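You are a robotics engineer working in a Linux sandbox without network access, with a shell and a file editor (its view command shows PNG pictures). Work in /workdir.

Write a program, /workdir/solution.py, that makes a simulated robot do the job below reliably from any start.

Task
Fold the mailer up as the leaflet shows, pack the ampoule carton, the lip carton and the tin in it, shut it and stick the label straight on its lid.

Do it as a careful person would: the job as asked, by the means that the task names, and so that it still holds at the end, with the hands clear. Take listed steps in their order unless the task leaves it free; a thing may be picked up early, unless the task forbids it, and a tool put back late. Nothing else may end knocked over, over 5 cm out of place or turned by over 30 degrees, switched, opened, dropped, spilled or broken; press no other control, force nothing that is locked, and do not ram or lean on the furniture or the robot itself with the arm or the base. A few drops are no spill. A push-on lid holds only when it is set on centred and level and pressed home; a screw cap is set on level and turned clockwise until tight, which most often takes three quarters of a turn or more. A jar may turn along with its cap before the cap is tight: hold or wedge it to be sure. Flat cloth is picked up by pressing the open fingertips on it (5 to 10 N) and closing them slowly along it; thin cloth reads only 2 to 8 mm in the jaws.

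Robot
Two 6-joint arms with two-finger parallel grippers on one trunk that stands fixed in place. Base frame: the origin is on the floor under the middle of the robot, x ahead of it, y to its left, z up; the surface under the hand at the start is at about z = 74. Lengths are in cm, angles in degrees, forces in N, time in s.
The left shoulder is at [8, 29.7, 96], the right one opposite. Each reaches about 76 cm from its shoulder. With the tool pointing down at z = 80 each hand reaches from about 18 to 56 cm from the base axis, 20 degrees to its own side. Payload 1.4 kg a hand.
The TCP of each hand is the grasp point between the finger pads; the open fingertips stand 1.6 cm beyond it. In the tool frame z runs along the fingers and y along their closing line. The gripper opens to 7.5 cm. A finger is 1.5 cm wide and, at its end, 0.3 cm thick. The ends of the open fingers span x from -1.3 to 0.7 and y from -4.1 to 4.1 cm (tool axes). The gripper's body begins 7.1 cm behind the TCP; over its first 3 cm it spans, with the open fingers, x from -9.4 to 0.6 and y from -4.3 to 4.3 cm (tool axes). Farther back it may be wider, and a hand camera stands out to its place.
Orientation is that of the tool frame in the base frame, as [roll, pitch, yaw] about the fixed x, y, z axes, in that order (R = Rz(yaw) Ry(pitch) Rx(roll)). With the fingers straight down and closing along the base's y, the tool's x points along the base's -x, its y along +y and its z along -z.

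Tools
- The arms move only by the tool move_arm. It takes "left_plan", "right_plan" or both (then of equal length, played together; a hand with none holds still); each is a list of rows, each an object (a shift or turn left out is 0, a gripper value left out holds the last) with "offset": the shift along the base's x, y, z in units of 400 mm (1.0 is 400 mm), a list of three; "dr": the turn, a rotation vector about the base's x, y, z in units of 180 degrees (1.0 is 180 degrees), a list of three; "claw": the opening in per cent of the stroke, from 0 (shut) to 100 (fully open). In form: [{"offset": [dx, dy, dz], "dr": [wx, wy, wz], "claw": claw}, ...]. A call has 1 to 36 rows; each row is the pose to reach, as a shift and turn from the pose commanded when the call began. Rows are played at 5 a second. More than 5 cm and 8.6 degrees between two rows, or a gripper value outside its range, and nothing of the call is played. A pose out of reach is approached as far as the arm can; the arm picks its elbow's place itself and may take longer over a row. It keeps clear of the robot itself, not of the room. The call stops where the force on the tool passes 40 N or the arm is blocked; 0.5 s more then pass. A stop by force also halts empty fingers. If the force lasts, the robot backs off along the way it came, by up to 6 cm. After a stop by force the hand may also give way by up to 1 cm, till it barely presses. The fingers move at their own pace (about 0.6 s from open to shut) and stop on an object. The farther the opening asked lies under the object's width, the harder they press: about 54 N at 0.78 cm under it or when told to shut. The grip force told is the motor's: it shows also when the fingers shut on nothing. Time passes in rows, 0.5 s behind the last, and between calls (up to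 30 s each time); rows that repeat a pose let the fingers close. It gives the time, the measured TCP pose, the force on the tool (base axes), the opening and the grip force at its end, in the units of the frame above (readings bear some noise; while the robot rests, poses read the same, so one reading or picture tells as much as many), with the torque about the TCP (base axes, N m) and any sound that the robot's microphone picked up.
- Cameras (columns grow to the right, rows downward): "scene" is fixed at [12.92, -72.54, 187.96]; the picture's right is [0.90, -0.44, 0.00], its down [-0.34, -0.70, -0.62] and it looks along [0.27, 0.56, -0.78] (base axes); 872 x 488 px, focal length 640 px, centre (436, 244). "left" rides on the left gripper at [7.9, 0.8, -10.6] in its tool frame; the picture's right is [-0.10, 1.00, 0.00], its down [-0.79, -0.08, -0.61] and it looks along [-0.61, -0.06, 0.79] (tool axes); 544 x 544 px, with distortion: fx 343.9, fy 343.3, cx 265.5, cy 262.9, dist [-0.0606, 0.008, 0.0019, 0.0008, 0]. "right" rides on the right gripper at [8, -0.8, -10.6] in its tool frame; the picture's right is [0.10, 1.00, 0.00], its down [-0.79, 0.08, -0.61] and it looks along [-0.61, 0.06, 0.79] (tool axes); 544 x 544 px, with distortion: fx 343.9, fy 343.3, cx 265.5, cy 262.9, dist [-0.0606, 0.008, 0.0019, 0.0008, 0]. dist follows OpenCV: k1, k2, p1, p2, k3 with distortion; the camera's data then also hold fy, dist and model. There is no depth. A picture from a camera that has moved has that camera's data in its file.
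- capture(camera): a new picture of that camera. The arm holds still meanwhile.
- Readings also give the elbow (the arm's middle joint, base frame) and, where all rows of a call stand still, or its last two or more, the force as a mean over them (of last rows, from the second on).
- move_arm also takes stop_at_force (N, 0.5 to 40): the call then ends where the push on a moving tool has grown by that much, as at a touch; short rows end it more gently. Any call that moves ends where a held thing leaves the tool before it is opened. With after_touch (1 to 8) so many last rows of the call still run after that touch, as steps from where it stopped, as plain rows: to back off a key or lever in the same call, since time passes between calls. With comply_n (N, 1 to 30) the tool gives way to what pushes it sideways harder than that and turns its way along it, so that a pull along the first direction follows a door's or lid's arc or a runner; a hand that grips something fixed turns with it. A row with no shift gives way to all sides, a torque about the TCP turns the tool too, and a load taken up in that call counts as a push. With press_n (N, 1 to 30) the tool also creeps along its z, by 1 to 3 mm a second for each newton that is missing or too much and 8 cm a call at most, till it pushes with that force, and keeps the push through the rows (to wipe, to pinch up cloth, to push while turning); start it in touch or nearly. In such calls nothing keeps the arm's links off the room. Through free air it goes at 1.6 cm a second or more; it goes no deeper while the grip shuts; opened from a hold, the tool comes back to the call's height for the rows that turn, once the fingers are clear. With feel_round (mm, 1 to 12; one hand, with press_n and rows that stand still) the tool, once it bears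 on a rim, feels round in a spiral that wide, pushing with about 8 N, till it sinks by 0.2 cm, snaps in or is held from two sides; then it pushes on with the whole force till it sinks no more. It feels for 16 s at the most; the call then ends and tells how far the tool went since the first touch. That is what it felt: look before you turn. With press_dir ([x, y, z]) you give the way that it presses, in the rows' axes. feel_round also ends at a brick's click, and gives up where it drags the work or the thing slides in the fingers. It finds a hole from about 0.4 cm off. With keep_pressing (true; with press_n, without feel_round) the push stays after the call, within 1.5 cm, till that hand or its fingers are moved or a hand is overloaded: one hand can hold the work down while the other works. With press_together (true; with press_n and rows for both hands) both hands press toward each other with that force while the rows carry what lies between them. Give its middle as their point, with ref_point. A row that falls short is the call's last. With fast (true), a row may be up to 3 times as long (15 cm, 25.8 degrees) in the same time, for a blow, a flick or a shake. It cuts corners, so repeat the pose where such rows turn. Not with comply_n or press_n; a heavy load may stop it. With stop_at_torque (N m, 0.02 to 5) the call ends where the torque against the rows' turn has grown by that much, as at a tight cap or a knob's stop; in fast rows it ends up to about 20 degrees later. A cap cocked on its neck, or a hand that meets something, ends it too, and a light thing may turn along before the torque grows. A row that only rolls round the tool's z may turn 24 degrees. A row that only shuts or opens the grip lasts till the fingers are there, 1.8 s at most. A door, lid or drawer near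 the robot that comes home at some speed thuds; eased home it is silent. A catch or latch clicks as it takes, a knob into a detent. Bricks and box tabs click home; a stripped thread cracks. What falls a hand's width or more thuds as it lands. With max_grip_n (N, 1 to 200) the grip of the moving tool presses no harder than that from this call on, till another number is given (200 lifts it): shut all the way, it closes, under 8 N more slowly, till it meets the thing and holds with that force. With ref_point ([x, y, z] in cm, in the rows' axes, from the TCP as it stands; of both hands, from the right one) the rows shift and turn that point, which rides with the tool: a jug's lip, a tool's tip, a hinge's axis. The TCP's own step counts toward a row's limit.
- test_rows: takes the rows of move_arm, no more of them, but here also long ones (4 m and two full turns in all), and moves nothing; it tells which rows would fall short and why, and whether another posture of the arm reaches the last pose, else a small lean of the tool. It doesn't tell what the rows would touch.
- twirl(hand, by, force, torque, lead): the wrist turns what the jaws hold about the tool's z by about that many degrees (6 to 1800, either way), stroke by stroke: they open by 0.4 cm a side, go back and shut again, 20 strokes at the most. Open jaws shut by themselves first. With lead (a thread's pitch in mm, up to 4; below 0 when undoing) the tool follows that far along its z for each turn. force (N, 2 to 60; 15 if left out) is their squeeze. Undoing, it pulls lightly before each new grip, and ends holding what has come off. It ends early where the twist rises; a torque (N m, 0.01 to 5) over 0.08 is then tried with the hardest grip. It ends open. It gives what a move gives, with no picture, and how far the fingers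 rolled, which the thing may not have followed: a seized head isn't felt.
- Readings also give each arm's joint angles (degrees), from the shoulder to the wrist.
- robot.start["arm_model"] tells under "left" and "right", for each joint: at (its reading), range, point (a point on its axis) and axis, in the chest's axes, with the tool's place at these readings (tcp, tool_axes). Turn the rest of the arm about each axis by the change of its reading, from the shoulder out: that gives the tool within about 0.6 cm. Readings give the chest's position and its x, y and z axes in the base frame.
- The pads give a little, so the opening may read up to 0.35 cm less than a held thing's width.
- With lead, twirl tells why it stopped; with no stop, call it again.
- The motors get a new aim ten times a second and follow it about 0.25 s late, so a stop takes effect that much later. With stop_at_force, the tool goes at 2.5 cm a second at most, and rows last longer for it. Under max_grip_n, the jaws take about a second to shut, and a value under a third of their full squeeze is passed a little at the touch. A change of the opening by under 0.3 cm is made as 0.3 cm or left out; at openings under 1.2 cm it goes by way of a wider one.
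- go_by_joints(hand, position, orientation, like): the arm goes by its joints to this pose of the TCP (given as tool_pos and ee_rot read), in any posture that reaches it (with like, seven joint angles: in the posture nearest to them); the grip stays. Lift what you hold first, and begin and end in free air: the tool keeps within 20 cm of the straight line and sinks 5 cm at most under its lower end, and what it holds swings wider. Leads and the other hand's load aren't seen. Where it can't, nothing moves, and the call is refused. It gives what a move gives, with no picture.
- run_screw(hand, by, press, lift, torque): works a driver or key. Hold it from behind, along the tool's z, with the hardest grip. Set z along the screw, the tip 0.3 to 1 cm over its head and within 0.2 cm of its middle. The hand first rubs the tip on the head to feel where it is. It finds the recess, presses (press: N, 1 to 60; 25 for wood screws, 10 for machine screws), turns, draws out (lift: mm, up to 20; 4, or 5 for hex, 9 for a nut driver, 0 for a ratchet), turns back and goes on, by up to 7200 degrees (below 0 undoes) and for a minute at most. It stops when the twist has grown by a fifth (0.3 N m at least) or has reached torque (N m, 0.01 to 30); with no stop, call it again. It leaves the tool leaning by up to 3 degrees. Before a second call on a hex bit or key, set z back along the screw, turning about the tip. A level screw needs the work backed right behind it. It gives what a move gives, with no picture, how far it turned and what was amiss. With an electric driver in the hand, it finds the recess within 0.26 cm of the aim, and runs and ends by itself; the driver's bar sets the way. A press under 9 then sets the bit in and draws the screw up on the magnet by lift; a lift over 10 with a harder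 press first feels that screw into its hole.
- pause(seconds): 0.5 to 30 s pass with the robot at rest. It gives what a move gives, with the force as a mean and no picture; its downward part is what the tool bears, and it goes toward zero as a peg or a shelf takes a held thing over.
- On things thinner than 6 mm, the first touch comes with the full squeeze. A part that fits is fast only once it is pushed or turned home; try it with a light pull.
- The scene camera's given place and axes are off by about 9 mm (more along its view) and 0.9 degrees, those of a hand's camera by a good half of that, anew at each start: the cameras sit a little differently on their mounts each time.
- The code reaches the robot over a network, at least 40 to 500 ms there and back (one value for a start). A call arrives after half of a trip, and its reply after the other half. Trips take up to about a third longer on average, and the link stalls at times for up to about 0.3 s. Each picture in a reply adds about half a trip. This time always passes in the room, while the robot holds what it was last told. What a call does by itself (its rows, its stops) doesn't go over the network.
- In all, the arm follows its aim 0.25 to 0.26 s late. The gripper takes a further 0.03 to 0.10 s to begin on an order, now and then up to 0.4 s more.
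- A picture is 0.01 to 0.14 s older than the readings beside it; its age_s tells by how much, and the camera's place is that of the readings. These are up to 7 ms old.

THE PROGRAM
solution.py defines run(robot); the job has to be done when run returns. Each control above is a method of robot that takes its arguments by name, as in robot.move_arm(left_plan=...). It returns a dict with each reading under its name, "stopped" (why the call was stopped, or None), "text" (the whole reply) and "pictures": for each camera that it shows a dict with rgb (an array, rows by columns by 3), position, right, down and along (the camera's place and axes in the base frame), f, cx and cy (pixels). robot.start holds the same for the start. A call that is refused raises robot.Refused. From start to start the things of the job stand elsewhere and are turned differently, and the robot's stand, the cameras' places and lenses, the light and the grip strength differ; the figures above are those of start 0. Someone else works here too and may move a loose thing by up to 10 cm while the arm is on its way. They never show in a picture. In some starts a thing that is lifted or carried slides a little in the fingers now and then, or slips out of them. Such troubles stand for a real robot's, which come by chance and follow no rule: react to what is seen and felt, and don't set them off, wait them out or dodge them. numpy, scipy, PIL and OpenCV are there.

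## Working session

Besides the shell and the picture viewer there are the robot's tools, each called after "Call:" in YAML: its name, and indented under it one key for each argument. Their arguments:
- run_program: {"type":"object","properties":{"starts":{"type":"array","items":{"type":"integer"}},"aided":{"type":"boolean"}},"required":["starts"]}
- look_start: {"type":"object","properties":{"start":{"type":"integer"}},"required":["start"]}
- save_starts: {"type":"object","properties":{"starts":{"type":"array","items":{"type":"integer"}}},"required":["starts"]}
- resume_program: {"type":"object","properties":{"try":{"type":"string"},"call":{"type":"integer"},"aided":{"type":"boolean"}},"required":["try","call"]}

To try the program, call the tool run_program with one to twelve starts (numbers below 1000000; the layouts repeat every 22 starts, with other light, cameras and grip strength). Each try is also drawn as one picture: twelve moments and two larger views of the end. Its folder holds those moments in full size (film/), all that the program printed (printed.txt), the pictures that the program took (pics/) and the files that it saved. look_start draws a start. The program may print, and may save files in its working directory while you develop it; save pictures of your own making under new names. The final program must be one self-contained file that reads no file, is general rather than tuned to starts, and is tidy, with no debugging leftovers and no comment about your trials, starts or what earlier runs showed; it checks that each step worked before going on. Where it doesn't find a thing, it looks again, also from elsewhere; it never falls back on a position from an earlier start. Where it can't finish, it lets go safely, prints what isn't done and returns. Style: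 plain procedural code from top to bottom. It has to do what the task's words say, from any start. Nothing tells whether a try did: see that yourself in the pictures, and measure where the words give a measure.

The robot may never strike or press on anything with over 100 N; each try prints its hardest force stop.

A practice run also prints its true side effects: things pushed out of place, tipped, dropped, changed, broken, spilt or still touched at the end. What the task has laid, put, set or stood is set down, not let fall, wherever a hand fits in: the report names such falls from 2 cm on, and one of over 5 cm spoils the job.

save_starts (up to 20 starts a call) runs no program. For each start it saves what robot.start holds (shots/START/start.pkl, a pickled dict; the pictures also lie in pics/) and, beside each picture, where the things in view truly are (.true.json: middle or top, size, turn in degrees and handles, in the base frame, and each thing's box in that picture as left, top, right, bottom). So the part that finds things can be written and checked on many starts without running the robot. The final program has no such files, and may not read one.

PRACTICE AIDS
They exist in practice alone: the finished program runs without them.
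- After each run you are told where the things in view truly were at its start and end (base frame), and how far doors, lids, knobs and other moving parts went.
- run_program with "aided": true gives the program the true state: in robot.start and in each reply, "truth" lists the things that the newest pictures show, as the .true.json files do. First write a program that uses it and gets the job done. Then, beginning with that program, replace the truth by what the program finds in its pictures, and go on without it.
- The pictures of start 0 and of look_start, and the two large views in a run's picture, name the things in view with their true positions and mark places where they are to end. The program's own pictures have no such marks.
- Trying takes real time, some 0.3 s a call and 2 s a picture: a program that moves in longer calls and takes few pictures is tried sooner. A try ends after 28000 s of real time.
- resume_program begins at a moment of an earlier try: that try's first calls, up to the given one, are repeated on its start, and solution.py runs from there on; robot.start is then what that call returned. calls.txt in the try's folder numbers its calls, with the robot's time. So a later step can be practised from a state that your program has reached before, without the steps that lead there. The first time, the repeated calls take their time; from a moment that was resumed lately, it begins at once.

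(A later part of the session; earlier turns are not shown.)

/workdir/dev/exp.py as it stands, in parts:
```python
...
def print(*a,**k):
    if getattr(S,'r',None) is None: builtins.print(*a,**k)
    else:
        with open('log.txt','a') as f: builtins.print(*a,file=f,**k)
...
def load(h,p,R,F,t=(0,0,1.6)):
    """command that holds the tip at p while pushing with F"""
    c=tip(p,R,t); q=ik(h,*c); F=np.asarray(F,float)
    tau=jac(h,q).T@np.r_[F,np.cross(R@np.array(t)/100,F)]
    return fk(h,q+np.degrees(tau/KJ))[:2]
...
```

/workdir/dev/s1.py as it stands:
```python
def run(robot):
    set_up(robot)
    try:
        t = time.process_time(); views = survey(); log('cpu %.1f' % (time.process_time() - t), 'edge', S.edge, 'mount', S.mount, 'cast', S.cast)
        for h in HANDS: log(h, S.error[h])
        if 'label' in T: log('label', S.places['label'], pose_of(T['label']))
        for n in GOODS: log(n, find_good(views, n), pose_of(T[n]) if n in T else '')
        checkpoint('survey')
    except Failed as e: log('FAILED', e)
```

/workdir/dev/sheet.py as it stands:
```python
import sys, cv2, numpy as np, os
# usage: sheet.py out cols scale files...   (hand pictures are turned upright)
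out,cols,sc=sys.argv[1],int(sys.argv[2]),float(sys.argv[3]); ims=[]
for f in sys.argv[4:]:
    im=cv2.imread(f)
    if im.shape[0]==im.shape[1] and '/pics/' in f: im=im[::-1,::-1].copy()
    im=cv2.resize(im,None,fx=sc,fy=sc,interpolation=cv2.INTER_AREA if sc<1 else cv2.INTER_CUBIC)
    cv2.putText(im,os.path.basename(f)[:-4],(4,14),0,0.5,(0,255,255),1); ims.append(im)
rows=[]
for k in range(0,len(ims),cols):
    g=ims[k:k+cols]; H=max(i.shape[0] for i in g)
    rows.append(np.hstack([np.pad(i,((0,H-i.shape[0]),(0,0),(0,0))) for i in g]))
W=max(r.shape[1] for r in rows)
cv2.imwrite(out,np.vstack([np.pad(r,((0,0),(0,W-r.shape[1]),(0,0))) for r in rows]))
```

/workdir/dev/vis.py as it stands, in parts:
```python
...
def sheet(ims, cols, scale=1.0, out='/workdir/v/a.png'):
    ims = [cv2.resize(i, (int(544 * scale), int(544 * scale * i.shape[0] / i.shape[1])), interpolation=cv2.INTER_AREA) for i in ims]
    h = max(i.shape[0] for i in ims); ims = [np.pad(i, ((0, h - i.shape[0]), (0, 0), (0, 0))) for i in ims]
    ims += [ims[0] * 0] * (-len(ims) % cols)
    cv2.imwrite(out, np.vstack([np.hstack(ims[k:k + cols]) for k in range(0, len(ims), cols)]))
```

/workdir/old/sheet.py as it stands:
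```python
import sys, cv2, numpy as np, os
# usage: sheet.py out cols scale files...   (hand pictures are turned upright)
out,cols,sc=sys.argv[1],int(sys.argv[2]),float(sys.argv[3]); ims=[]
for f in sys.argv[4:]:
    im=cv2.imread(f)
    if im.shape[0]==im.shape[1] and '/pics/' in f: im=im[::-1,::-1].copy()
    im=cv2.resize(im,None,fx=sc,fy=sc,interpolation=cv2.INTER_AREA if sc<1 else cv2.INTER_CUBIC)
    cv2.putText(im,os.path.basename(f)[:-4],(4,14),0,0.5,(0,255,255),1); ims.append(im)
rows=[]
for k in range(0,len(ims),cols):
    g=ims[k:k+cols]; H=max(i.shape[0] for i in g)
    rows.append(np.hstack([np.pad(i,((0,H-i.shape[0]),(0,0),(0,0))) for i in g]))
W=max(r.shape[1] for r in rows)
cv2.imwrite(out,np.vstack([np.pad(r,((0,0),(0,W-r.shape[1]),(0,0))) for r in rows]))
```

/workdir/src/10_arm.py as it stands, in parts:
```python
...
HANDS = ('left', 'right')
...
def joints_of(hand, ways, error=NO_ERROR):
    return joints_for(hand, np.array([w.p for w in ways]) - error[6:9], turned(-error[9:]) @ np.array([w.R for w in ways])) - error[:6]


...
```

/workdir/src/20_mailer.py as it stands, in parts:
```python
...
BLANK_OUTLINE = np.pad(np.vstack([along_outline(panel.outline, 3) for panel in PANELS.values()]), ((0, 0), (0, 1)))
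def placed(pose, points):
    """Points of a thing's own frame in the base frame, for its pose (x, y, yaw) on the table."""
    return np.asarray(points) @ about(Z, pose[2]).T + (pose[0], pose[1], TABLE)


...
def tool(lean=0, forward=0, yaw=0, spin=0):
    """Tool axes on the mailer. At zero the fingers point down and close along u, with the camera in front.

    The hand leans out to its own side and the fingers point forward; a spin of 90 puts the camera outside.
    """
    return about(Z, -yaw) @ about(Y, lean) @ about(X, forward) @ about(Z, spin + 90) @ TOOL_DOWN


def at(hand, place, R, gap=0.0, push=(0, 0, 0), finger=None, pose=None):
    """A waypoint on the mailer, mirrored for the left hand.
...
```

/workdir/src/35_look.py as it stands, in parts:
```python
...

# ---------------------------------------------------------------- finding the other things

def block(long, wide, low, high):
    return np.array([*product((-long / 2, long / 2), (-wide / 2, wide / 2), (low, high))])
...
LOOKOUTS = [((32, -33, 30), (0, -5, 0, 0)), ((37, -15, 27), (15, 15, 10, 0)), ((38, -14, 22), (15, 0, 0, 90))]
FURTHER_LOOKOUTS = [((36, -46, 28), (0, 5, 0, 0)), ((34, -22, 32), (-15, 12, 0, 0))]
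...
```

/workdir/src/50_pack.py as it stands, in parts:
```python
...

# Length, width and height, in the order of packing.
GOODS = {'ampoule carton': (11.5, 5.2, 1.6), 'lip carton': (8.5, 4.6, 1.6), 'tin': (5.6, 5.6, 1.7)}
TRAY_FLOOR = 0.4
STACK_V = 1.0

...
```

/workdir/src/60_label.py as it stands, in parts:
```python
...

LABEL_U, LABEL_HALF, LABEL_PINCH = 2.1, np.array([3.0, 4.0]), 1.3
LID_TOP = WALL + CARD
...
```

Call:
run_program:
  starts: [9]
  aided: true

```text
start 9: the program crashed; ended at 0 s after 0 calls; force stops 0; side effects: none; picture: runs/064_start9/film.png
truly, at the start (base frame, cm): mailer middle [32.8, 0.9, 74.1], turned -99.0 degrees; ampoule carton middle [49.1, 32.3, 75.2], turned -93.0 degrees; mailer inside top [33.2, 0.8, 74.3], turned -99.0 degrees; lip carton middle [31.2, 33.9, 75.2], turned -93.0 degrees; tin middle [38.4, 33.3, 75.2], turned -95.0 degrees; label middle [42.1, -36.4, 81.5], turned -92.0 degrees; mailer front wall middle [23.9, 2.2, 74.1], turned to 0.0 degrees (shut 90.0, open 0.0); mailer right front ear middle [22.1, -10.1, 74.1], turned to -0.0 degrees (shut 90.0, open 0.0); mailer right outer wall middle [30.7, -12.7, 74.1], turned to -0.0 degrees (shut 90.0, open 0.0); mailer left inner wall middle [36.0, 21.8, 74.1], turned to 0.0 degrees (shut 90.0, open 0.0); mailer left wall top middle [35.5, 18.1, 74.1], turned to 0.0 degrees (shut 90.0, open 0.0); mailer left outer wall middle [34.9, 14.4, 74.1], turned to -0.0 degrees (shut 90.0, open 0.0); mailer left front ear middle [25.9, 14.6, 74.1], turned to -0.0 degrees (shut 90.0, open 0.0); mailer back wall middle [41.7, -0.5, 74.1], turned to -0.0 degrees (shut 90.0, open 0.0); mailer right wall top middle [30.1, -16.4, 74.1], turned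 to 0.0 degrees (shut 90.0, open 0.0); mailer right back ear middle [39.7, -12.9, 74.1], turned to 0.0 degrees (shut 90.0, open 0.0)
truly, at the end (base frame, cm): mailer middle [32.8, 0.9, 74.1], turned -99.0 degrees; ampoule carton middle [49.1, 32.3, 75.2], turned -93.0 degrees; mailer inside top [33.2, 0.8, 74.3], turned -99.0 degrees; lip carton middle [31.2, 33.9, 75.2], turned -93.0 degrees; tin middle [38.4, 33.3, 75.2], turned -95.0 degrees; label middle [42.1, -36.4, 81.5], turned -92.0 degrees; mailer front wall middle [23.9, 2.2, 74.1], turned to 0.0 degrees (shut 90.0, open 0.0); mailer right front ear middle [22.1, -10.1, 74.1], turned to -0.0 degrees (shut 90.0, open 0.0); mailer right outer wall middle [30.7, -12.7, 74.1], turned to -0.0 degrees (shut 90.0, open 0.0); mailer left inner wall middle [36.0, 21.8, 74.1], turned to 0.0 degrees (shut 90.0, open 0.0); mailer left wall top middle [35.5, 18.1, 74.1], turned to 0.0 degrees (shut 90.0, open 0.0); mailer left outer wall middle [34.9, 14.4, 74.1], turned to -0.0 degrees (shut 90.0, open 0.0); mailer left front ear middle [25.9, 14.6, 74.1], turned to -0.0 degrees (shut 90.0, open 0.0); mailer back wall middle [41.7, -0.5, 74.1], turned to -0.0 degrees (shut 90.0, open 0.0); mailer right wall top middle [30.1, -16.4, 74.1], turned to 0.0 degrees (shut 90.0, open 0.0); mailer right back ear middle [39.7, -12.9, 74.1], turned to 0.0 degrees (shut 90.0, open 0.0)
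truly, parts that move: mailer front wall turns from 90 (shut) to 0 (open) degrees: 0 at the start, 0 to 0 on the way, 0 at the end; mailer right front ear turns from 90 (shut) to 0 (open) degrees: -0 at the start, -0 to -0 on the way, -0 at the end; mailer right outer wall turns from 90 (shut) to 0 (open) degrees: -0 at the start, -0 to -0 on the way, -0 at the end; mailer left inner wall turns from 90 (shut) to 0 (open) degrees: 0 at the start, 0 to 0 on the way, 0 at the end; mailer left wall top turns from 90 (shut) to 0 (open) degrees: 0 at the start, 0 to 0 on the way, 0 at the end; mailer left outer wall turns from 90 (shut) to 0 (open) degrees: -0 at the start, -0 to -0 on the way, -0 at the end; mailer left front ear turns from 90 (shut) to 0 (open) degrees: -0 at the start, -0 to -0 on the way, -0 at the end; mailer back wall turns from 90 (shut) to 0 (open) degrees: -0 at the start, -0 to -0 on the way, -0 at the end
Traceback (most recent call last):
  File "solution.py", line 920, in <module>
    def find_good(views, name, level=TRAY_FLOOR):
                                     ^^^^^^^^^^
NameError: name 'TRAY_FLOOR' is not defined
```

```bash
cd /workdir; dev/lg - 
```

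```text
runs/064_start9
          ~~~~~~~~~~~~~~^^^^^^^^^^^^^^^
  File "<frozen runpy>", line 294, in run_path
  File "<frozen runpy>", line 98, in _run_module_code
  File "<frozen runpy>", line 88, in _run_code
  File "solution.py", line 920, in <module>
    def find_good(views, name, level=TRAY_FLOOR):
                                     ^^^^^^^^^^
NameError: name 'TRAY_FLOOR' is not definedgrep: runs/064_start9/log.txt: No such file or directory
```

```bash
cd /workdir; python3 - <<'E'
p='src/50_pack.py'; s=open(p).read()
g='''# Length, width and height, in the order of packing.
GOODS = {'ampoule carton': (11.5, 5.2, 1.6), 'lip carton': (8.5, 4.6, 1.6), 'tin': (5.6, 5.6, 1.7)}
TRAY_FLOOR = 0.4
'''
s=s.replace(g,''); open(p,'w').write(s)
p='src/35_look.py'; s=open(p).read()
s=s.replace('''finding the other things

''','''finding the other things

'''+g+'''LABEL_HALF = np.array([3.0, 4.0])


'''); open(p,'w').write(s)
p='src/60_label.py'; s=open(p).read()
s=s.replace("LABEL_U, LABEL_HALF, LABEL_PINCH = 2.1, np.array([3.0, 4.0]), 1.3","LABEL_U, LABEL_PINCH = 2.1, 1.3"); open(p,'w').write(s)
E
dev/mk dev/s1.py -d 9
```

```text
--- start 9
FAILED the left hand finds no way to its work
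dry ok 2.8 s 1 calls 0 looks
```

```bash
cd /workdir; cat > v/k.py <<'E'
exec(open('/workdir/dev/vis.py').read())
for (x,y,z),po in LOOKOUTS+FURTHER_LOOKOUTS+[((32,-33,26),(0,0,0,0)),((30,-33,26),(0,0,0,0)),((34,-33,26),(0,5,0,0)),((36,-33,28),(0,8,0,0))]:
    print((x,y,z),po,[joints_of(h,[at(h,(-y,x,z),tool(*po),7.5,pose=(0,0,-90))])[0].round() for h in HANDS])
E
sed -i 's/^S.load = .*/S.load = {h: NO_LOAD for h in HANDS}; S.mount = {h: np.zeros(3) for h in HANDS}; S.error = {c: NO_ERROR for c in HANDS}; S.cast = {h: np.zeros(2) for h in HANDS}/' dev/vis.py; python3 v/k.py
```

```text
(32, -33, 30) (0, -5, 0, 0) [array([-5., 15., 71., 99., 90., -5.]), array([-5., 15., 71., 99., 90., -5.])]
(37, -15, 27) (15, 15, 10, 0) [array([19.,  4., 91., 64., 85., 32.]), array([19.,  4., 91., 64., 85., 32.])]
(38, -14, 22) (15, 0, 0, 90) [array([ 26.,  17.,  85.,  71.,  77., -63.]), array([ 26.,  17.,  85.,  71.,  77., -63.])]
(36, -46, 28) (0, 5, 0, 0) [array([-26.,  22.,  65.,  89.,  88., -26.]), array([-26.,  22.,  65.,  89.,  88., -26.])]
(34, -22, 32) (-15, 12, 0, 0) [array([ 24.,  12.,  70.,  93., 108.,  22.]), array([ 24.,  12.,  70.,  93., 108.,  22.])]
(32, -33, 26) (0, 0, 0, 0) [array([-6.,  8., 88., 84., 90., -6.]), array([-6.,  8., 88., 84., 90., -6.])]
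(30, -33, 26) (0, 0, 0, 0) [array([-6.,  3., 93., 84., 90., -6.]), array([-6.,  3., 93., 84., 90., -6.])]
(34, -33, 26) (0, 5, 0, 0) [array([-6.,  7., 88., 80., 90., -6.]), array([-6.,  7., 88., 80., 90., -6.])]
(36, -33, 28) (0, 8, 0, 0) [array([-5., 10., 80., 82., 89., -5.]), array([-5., 10., 80., 82., 89., -5.])]
```

```bash
cd /workdir; sed -i 's/^LOOKOUTS = .*/LOOKOUTS = [((33, -33, 26), (0, 6, 0, 0)), ((37, -15, 27), (15, 15, 10, 0)), ((36, -15, 22), (15, 0, 0, 90))]/; s/^FURTHER_LOOKOUTS = .*/FURTHER_LOOKOUTS = [((36, -46, 26), (0, 12, 0, 0)), ((36, -22, 30), (-15, 22, 0, 0))]/' src/35_look.py; dev/mk dev/s1.py -d 9
```

```text
--- start 9
   fit r ok sh 0.60 st 0.01 n1240 cam 2.1 4.1 M 36.0 -0.1 261 (d 3.2 -1.0 -0.0)
   fit r ok sh 0.58 st 0.01 n1240 cam 0.6 3.4 M 33.8 -0.1 -95 (d 1.0 -1.0 4.0)
   fit r ok sh 0.61 st 0.01 n1240 cam 0.8 1.1 M 33.6 -0.2 -96 (d 0.8 -1.1 2.6)
   fit l ok sh 0.58 st 0.03 n664 cam 0.8 3.4 M 33.9 0.5 -97 (d 1.1 -0.4 2.5)
   fit l ok sh 0.58 st 0.03 n664 cam 0.8 1.6 M 33.1 0.8 -97 (d 0.3 -0.1 1.7)
   fit l ok sh 0.58 st 0.04 n571 cam 0.2 0.4 M 33.2 0.8 -98 (d 0.4 -0.1 1.4)
   fit r ok sh 0.57 st 0.01 n1240 cam 0.2 0.1 M 33.6 0.4 263 (d 0.8 -0.5 1.8)
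   fit r ok sh 0.60 st 0.01 n1240 cam 0.1 0.2 M 33.3 0.6 -97 (d 0.5 -0.3 2.1)
   fit r ok sh 0.62 st 0.01 n1240 cam 0.2 0.2 M 33.2 0.7 -97 (d 0.4 -0.2 1.6)
   fit r ok sh 0.49 st 0.02 n1240 cam 0.5 0.5 M 33.1 0.2 -97 (d 0.3 -0.7 1.6)
   fit r ok sh 0.60 st 0.01 n1240 cam 0.1 0.5 M 32.9 0.5 -98 (d 0.1 -0.4 1.5)
   fit l ok sh 0.60 st 0.03 n664 cam 0.1 0.2 M 33.0 0.6 -98 (d 0.2 -0.3 1.2)
   fit l ok sh 0.60 st 0.03 n664 cam 0.1 0.2 M 32.9 0.6 -98 (d 0.1 -0.3 1.2)
   fit l ok sh 0.60 st 0.03 n664 cam 0.1 0.2 M 33.0 0.5 -98 (d 0.2 -0.4 1.0)
   fit l ok sh 0.59 st 0.03 n664 cam 0.1 0.3 M 33.1 0.5 -98 (d 0.3 -0.4 0.8)
   fit l ok sh 0.59 st 0.04 n571 cam 0.1 0.0 M 33.0 0.5 -98 (d 0.2 -0.4 0.8)
FAILED the label is not to be seen
dry ok 32.4 s 20 calls 10 looks
```

Call:
run_program:
  starts: [9]
  aided: true

```text
start 9: the program ran to its end; ended at 19 s after 12 calls; force stops 0; side effects: none; picture: runs/065_start9/film.png
truly, at the start (base frame, cm): mailer middle [32.8, 0.9, 74.1], turned -99.0 degrees; ampoule carton middle [49.1, 32.3, 75.2], turned -93.0 degrees; mailer inside top [33.2, 0.8, 74.3], turned -99.0 degrees; lip carton middle [31.2, 33.9, 75.2], turned -93.0 degrees; tin middle [38.4, 33.3, 75.2], turned -95.0 degrees; label middle [42.1, -36.4, 81.5], turned -92.0 degrees; mailer front wall middle [23.9, 2.2, 74.1], turned to 0.0 degrees (shut 90.0, open 0.0); mailer right front ear middle [22.1, -10.1, 74.1], turned to -0.0 degrees (shut 90.0, open 0.0); mailer right outer wall middle [30.7, -12.7, 74.1], turned to -0.0 degrees (shut 90.0, open 0.0); mailer left inner wall middle [36.0, 21.8, 74.1], turned to 0.0 degrees (shut 90.0, open 0.0); mailer left wall top middle [35.5, 18.1, 74.1], turned to 0.0 degrees (shut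 90.0, open 0.0); mailer left outer wall middle [34.9, 14.4, 74.1], turned to -0.0 degrees (shut 90.0, open 0.0); mailer left front ear middle [25.9, 14.6, 74.1], turned to -0.0 degrees (shut 90.0, open 0.0); mailer back wall middle [41.7, -0.5, 74.1], turned to -0.0 degrees (shut 90.0, open 0.0); mailer right wall top middle [30.1, -16.4, 74.1], turned to 0.0 degrees (shut 90.0, open 0.0); mailer right back ear middle [39.7, -12.9, 74.1], turned to 0.0 degrees (shut 90.0, open 0.0)
truly, at the end (base frame, cm): mailer middle [32.8, 0.9, 74.1], turned -99.0 degrees; ampoule carton middle [49.1, 32.3, 75.2], turned -93.0 degrees; mailer inside top [33.2, 0.8, 74.3], turned -99.0 degrees; lip carton middle [31.2, 33.9, 75.2], turned -93.0 degrees; tin middle [38.4, 33.3, 75.2], turned -95.0 degrees; label middle [42.1, -36.4, 81.5], turned -92.0 degrees; mailer left outer wall middle [34.9, 14.4, 74.1], turned to -0.0 degrees (shut 90.0, open 0.0); mailer left wall top middle [35.5, 18.1, 74.1], turned to 0.0 degrees (shut 90.0, open 0.0); mailer right back ear middle [39.7, -12.9, 74.1], turned to 0.0 degrees (shut 90.0, open 0.0); mailer right outer wall middle [30.7, -12.7, 74.1], turned to -0.0 degrees (shut 90.0, open 0.0); mailer left inner wall middle [36.0, 21.8, 74.1], turned to 0.0 degrees (shut 90.0, open 0.0); mailer right wall top middle [30.1, -16.4, 74.1], turned to 0.0 degrees (shut 90.0, open 0.0); mailer left back ear middle [43.5, 11.8, 74.1], turned to 0.0 degrees (shut 90.0, open 0.0); mailer right inner wall middle [29.5, -20.1, 74.1], turned to 0.0 degrees (shut 90.0, open 0.0); mailer left front ear middle [25.9, 14.6, 74.1], turned to -0.0 degrees (shut 90.0, open 0.0); mailer right lid wing middle [48.7, -13.5, 74.1], turned to 0.0 degrees (shut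 90.0, open 0.0)
truly, parts that move: mailer front wall turns from 90 (shut) to 0 (open) degrees: 0 at the start, 0 to 0 on the way, 0 at the end; mailer right front ear turns from 90 (shut) to 0 (open) degrees: -0 at the start, -0 to -0 on the way, -0 at the end; mailer right outer wall turns from 90 (shut) to 0 (open) degrees: -0 at the start, -0 to -0 on the way, -0 at the end; mailer left inner wall turns from 90 (shut) to 0 (open) degrees: 0 at the start, 0 to 0 on the way, 0 at the end; mailer left wall top turns from 90 (shut) to 0 (open) degrees: 0 at the start, 0 to 0 on the way, 0 at the end; mailer left outer wall turns from 90 (shut) to 0 (open) degrees: -0 at the start, -0 to -0 on the way, -0 at the end; mailer left front ear turns from 90 (shut) to 0 (open) degrees: -0 at the start, -0 to -0 on the way, -0 at the end; mailer back wall turns from 90 (shut) to 0 (open) degrees: -0 at the start, -0 to -0 on the way, -0 at the end
```

```bash
cd /workdir; dev/lg - ; d=$(ls -d runs/* | tail -1); python3 dev/sheet.py v/a.png 6 0.5 $(ls $d/pics/*.png | tail -6)
```

```text
runs/065_start9
#3 cap l 32.8,0.9,-99 t0 
#4 cap r 32.8,0.9,-99 t0 
#7 cap l 32.8,0.9,-99 t0 
#8 cap r 32.8,0.9,-99 t0 
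#11 cap l 32.8,0.9,-99 t0 
#12 cap r 32.8,0.9,-99 t0 
   fit r ok sh 0.68 st 0.01 n1057 cam 2.5 6.1 M 34.8 0.7 262 (d 2.0 -0.2 1.4)
   fit l ok sh 0.72 st 0.01 n1000 cam 1.5 3.4 M 34.4 1.1 -98 (d 1.6 0.2 0.8)
   fit l ok sh 0.79 st 0.00 n532 cam 0.1 0.7 M 34.4 1.2 -99 (d 1.6 0.3 0.2)
   fit l ok sh 0.72 st 0.04 n529 cam 0.3 0.6 M 33.9 1.2 -98 (d 1.1 0.3 0.7)
   fit r ok sh 0.78 st 0.01 n418 cam 0.1 0.5 M 34.0 1.2 -99 (d 1.2 0.3 0.4)
   fit r ok sh 0.87 st 0.00 n362 cam 0.1 0.5 M 33.9 1.3 -98 (d 1.1 0.4 0.5)
cpu 2.7 edge 19.0 mount {'left': array([ 0.3 , -0.33, -0.09]), 'right': array([ 0.64, -0.06, -0.03])} cast {'left': array([ 0., -0.]), 'right': array([-0.03,  0.01])}
left [-0.21 -0.15 -0.21 -1.08  1.37  1.06  0.67 -0.25 -0.02  0.2  -0.44  0.12]
right [ 0.1  -0.3  -0.43 -4.73 -0.95 -0.08 -0.66  0.25 -0.03 -0.25 -0.23 -0.14]
label [ 43.4  -35.04 269.19] [ 42.1 -36.4 -92. ]
ampoule carton [ 49.95  32.72 177.26] [ 49.1  32.3 -93. ]
lip carton [32.13 34.3  90.21] [ 31.2  33.9 -93. ]
tin [39.43 33.36  8.2 ] [ 38.4  33.3 -95. ]
== CHECKPOINT survey call 12 t=18.7
```

View /workdir/v/a.png

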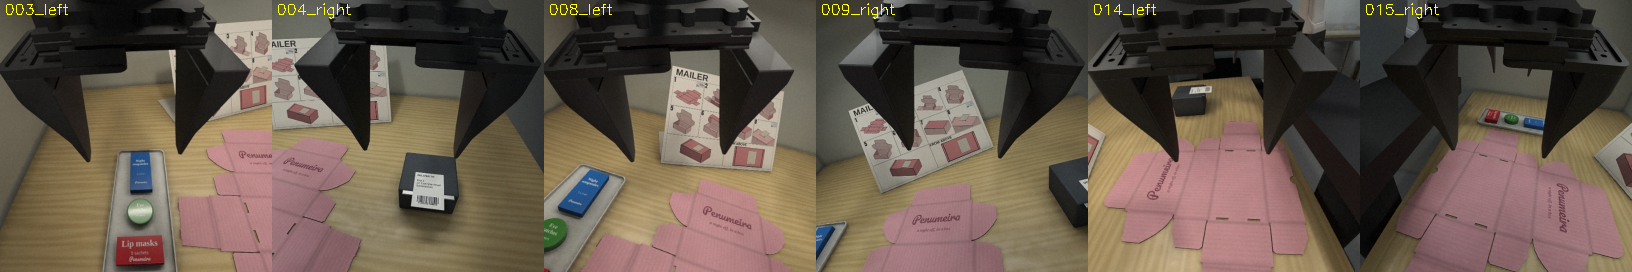

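```bash
cd /workdir; grep -n CHECKP runs/062*/log.txt | head -5; awk '/CHECKPOINT front/{f=1} /CHECKPOINT lfe/{f=0} f' runs/062*/log.txt | cut -c1-150
```

```text
8:== CHECKPOINT straight call 6 t=13.5
57:== CHECKPOINT front call 54 t=83.4
81:== CHECKPOINT rfe call 79 t=115.2
105:== CHECKPOINT lfe call 104 t=146.5
113:== CHECKPOINT near call 110 t=161.6
== CHECKPOINT front call 54 t=83.4
#57 cap l 41.6,-6.0,-86 t0 fw:88 lfe:-38 rfe:-38
#58 hold_front_wall l tip 3.4 -4.5 4.4 err -0.1 1.4 -0.1 F -0 -1 2 g3.0 | 41.6,-6.0,-86 t0 fw:88 lfe:-38 rfe:-38
#59 hold_front_wall l tip 3.4 -4.6 4.3 err -0.1 1.3 -0.2 F -0 1 3 g0.22 | 43.0,-5.8,-86 t0 fw:84 lfe:-38 rfe:-38
#60 hold_front_wall l tip 3.7 -4.7 4.0 err 0.2 1.2 -0.5 F -3 1 15 g0.22 | 43.0,-5.8,-86 t0 fw:84 lfe:-38 rfe:-38
#61 cap r 43.0,-5.8,-86 t0 fw:84 lfe:-38 rfe:-38
#62 pinch_fold r tip 11.7 -12.2 2.0 err 0.1 -0.8 -0.4 F 0 1 1 g4.62 | 43.0,-5.8,-86 t0 fw:84 lfe:-38 rfe:-30
#63 lead_round r tip 13.1 -10.6 2.3 err -0.0 -0.4 -0.1 F -2 -4 1 g4.62 | 43.0,-5.8,-86 t0 fw:84 lfe:-38 rfe:-16
#64 lead_round r tip 13.6 -9.3 2.4 err -0.0 -0.2 -0.0 F -1 -1 1 g4.62 | 43.0,-5.8,-86 t0 fw:84 lfe:-38
#65 lead_round r tip 13.9 -7.9 2.3 err 0.1 0.0 -0.1 F -0 -6 1 g4.62 | 43.0,-5.8,-86 t0 fw:84 lfe:-38 rfe:25
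#66 lead_round r tip 13.6 -6.7 2.4 err 0.0 -0.1 -0.0 F 1 -5 1 g4.62 | 43.0,-5.8,-86 t0 fw:84 lfe:-38 rfe:41
#67 lead_round r tip 12.7 -5.8 2.4 err -0.2 -0.1 0.0 F 1 -4 2 g4.62 | 43.0,-5.8,-86 t0 fw:84 lfe:-38 rfe:60
#68 lead_round r tip 11.9 -5.2 2.4 err 0.0 -0.3 -0.0 F 2 -3 1 g4.62 | 43.0,-5.8,-86 t0 fw:84 lfe:-38 rfe:74
#69 lead_round r tip 10.6 -4.9 2.4 err -0.1 -0.4 -0.0 F 2 -3 1 g4.62 | 43.0,-5.8,-86 t0 fw:84 lfe:-38 rfe:94
#70 lead_round r tip 9.9 -4.8 2.3 err 0.1 -0.4 -0.1 F 3 -4 3 g4.62 | 43.0,-5.8,-86 t0 fw:84 lfe:-38 rfe:106
#71 lead_round r tip 8.9 -4.8 2.3 err 0.1 -0.2 -0.1 F 2 -2 2 g4.32 | 43.0,-5.8,-86 t0 fw:84 lfe:-38 rfe:119
#72 lead_round r tip 8.2 -5.1 2.2 err 0.2 -0.2 -0.3 F 0 3 0 g3.92 | 43.0,-5.8,-86 t0 fw:84 lfe:-38 rfe:132
#73 pinch_fold r tip 7.9 -4.7 2.3 err 0.3 -0.0 -0.2 F 3 -5 2 g2.64 | 43.0,-5.8,-86 t0 fw:84 lfe:-38 rfe:138
#74 pinch_fold r tip 7.8 -5.4 2.4 err 0.2 0.2 -0.2 F 0 3 -0 g0.5 | 43.1,-5.7,-85 t0 fw:85 lfe:-38 rfe:172
#75 fold_front_ear r tip 14.3 -5.2 8.3 err 0.1 -0.1 0.2 F -1 -0 -2 g4.56 | 43.1,-5.7,-85 t0 fw:84 lfe:-38 rfe:92
#76 cap r 43.1,-5.7,-85 t0 fw:84 lfe:-38 rfe:92
#77 release l tip 3.4 -5.8 4.3 err -0.0 1.5 -0.2 F 2 -2 -2 g0.22 | 43.1,-5.7,-85 t0 fw:84 lfe:-38 rfe:92
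#78 release l tip 3.2 -5.8 4.4 err -0.3 1.5 -0.1 F -1 -0 -1 g3.04 | 43.1,-5.7,-85 t0 fw:84 lfe:-38 rfe:92
#79 release l tip 3.2 -5.7 11.2 err -0.3 1.6 -0.3 F 1 -1 -2 g3.04 | 43.1,-5.7,-85 t0 fw:84 lfe:-38 rfe:92
== CHECKPOINT rfe call 79 t=115.2
#82 cap r 43.1,-5.7,-85 t0 fw:84 lfe:-38 rfe:92
#83 hold_front_wall r tip 3.4 -6.3 4.3 err -0.1 -0.4 -0.2 F 0 0 2 g2.96 | 43.1,-5.7,-85 t0 fw:84 lfe:-38 rfe:92
#84 hold_front_wall r tip 3.4 -6.2 4.4 err -0.1 -0.3 -0.1 F -1 1 2 g0.24 | 42.8,-5.7,-86 t0 fw:87 lfe:-38 rfe:92
#85 hold_front_wall r tip 3.5 -6.5 4.1 err 0.0 -0.6 -0.4 F 2 -3 15 g0.24 | 42.8,-5.7,-86 t0 fw:87 lfe:-38 rfe:92
#86 cap l 42.8,-5.7,-86 t0 fw:87 lfe:-38 rfe:92
#87 pinch_fold l tip 12.0 -10.0 2.1 err 0.3 1.4 -0.3 F 4 -2 1 g4.62 | 42.8,-5.7,-86 t0 fw:88 lfe:-59 rfe:92
#88 lead_round l tip 13.2 -8.8 2.2 err 0.0 1.5 -0.2 F -1 -2 -1 g4.62 | 42.8,-5.7,-86 t0 fw:88 lfe:-39 rfe:92
#89 lead_round l tip 13.6 -7.5 2.2 err -0.1 1.7 -0.2 F 1 -4 0 g4.62 | 42.8,-5.7,-86 t0 fw:88 lfe:-39 rfe:92
#90 lead_round l tip 13.8 -6.5 2.2 err 0.0 1.4 -0.2 F 1 -3 1 g4.62 | 42.8,-5.7,-86 t0 fw:88 lfe:-36 rfe:92
#91 lead_round l tip 13.8 -5.7 1.8 err 0.2 1.0 -0.5 F 1 -3 0 g4.62 | 42.8,-5.7,-86 t0 fw:88 lfe:-27 rfe:92
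#92 lead_round l tip 13.0 -4.6 1.9 err 0.2 1.1 -0.5 F 1 -4 2 g4.62 | 42.8,-5.7,-86 t0 fw:88 lfe:-16 rfe:92
#93 lead_round l tip 12.1 -3.9 1.7 err 0.2 0.9 -0.6 F 4 -3 0 g4.62 | 42.8,-5.7,-86 t0 fw:88 lfe:-9 rfe:92
#94 lead_round l tip 11.0 -3.8 1.7 err 0.3 0.7 -0.7 F 4 -4 1 g4.62 | 42.8,-5.7,-86 t0 fw:88 lfe:-10 rfe:92
#95 lead_round l tip 9.9 -3.8 1.7 err 0.2 0.7 -0.7 F 2 -2 1 g4.62 | 42.8,-5.7,-86 t0 fw:88 lfe:-16 rfe:92
#96 lead_round l tip 9.1 -3.8 1.8 err 0.3 0.8 -0.6 F 3 -3 2 g4.32 | 42.8,-5.7,-86 t0 fw:88 lfe:-16 rfe:92
#97 lead_round l tip 8.2 -3.9 1.8 err 0.2 0.9 -0.6 F 4 -2 2 g3.92 | 42.8,-5.8,-86 t0 fw:88 lfe:-22 rfe:92
#98 pinch_fold l tip 8.0 -4.3 1.7 err 0.4 0.4 -0.8 F 3 -4 1 g2.64 | 42.9,-5.8,-87 t0 fw:87 lfe:-20 rfe:92
#99 pinch_fold l tip 7.9 -5.1 1.8 err 0.3 0.6 -0.8 F -1 3 0 g0.28 | 43.1,-5.8,-87 t0 fw:87 lfe:-16 rfe:92
#100 fold_front_ear l tip 14.0 -3.6 8.0 err -0.2 1.6 -0.1 F -3 5 -2 g4.54 | 43.1,-5.8,-87 t0 fw:87 lfe:-23 rfe:92
#101 cap l 43.1,-5.8,-87 t0 fw:87 lfe:-23 rfe:92
#102 release r tip 3.5 -5.8 4.4 err -0.1 -0.0 -0.1 F -2 3 -3 g0.24 | 43.1,-5.7,-87 t0 fw:87 lfe:-23 rfe:92
#103 release r tip 3.5 -5.7 4.5 err -0.1 0.1 -0.0 F -1 -1 -2 g3.04 | 43.1,-5.7,-87 t0 fw:87 lfe:-23 rfe:92
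#104 release r tip 3.5 -5.9 11.8 err -0.1 -0.1 0.3 F 0 0 -3 g3.04 | 43.1,-5.7,-87 t0 fw:87 lfe:-23 rfe:92
```

```bash
cd /workdir; cat > v/b.py <<'E'
import pickle,cv2,numpy as np
ims=[]
for k in (19,9):
    d=pickle.load(open(f'shots/{k}/start.pkl','rb'))['pictures']['scene']; im=np.clip(255*(d['rgb'][...,::-1]/255.)**0.55,0,255).astype(np.uint8).copy()
    A=np.array([d['right'],d['down'],d['along']])
    for z,c in ((88.7,(0,255,0)),(80,(0,255,255)),(74,(0,0,255))):
        for y in range(-40,41,4):
            l=A@(np.array([16.3,y,z])-d['position']); cv2.circle(im,(int(d['cx']+d['f']*l[0]/l[2]),int(d['cy']+d['f']*l[1]/l[2])),1,c,-1)
    ims.append(im[:,:600])
cv2.imwrite('v/a.png',np.hstack(ims))
E
python3 v/b.py
```

```text
(no output)
```

View /workdir/v/a.png

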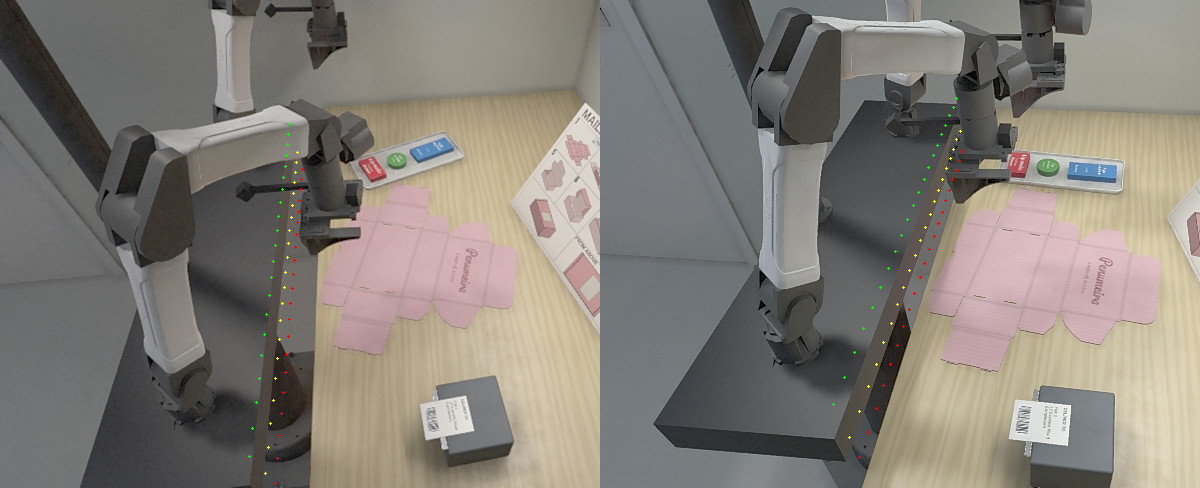

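```bash
cd /workdir; cat > v/m.py <<'E'
exec(open('/workdir/dev/vis.py').read())
ims=[]
for d in sorted(glob.glob(f'runs/{sys.argv[1]}*')):
    st=pickle.load(open(d+'/cp_survey.pkl','rb'))[1]
    im=np.zeros((140,90,3),np.uint8); im[:]=np.clip(100+st['room']*5,0,255)[...,None]; im[st['room']<0]=(0,0,200); im[:,int(st['edge'])-10]=(0,255,0)
    im=cv2.resize(im,None,fx=4,fy=4,interpolation=0)
    for p in placed(st['mailer'],BLANK_OUTLINE): cv2.circle(im,(int((p[0]-9.5)*4),int((p[1]+70.5)*4)),1,(255,0,255),-1)
    im=np.ascontiguousarray(im.transpose(1,0,2)[::-1,::-1]); cv2.putText(im,d[5:],(4,20),0,0.6,(0,255,255),1); ims.append(im)
    c=st['clutter']; c=c[abs(c[:,1]-st['mailer'][1])<8]; print(d,'edge',st['edge'],'leaflet',c[:,0].min() if len(c) else None, 'label', st['places']['label'])
sheet(ims,3,0.8)
E
python3 v/m.py 065
```

```text
runs/065_start9 edge 19.0 leaflet 70.0 label [ 43.4  -35.04 269.19]
```

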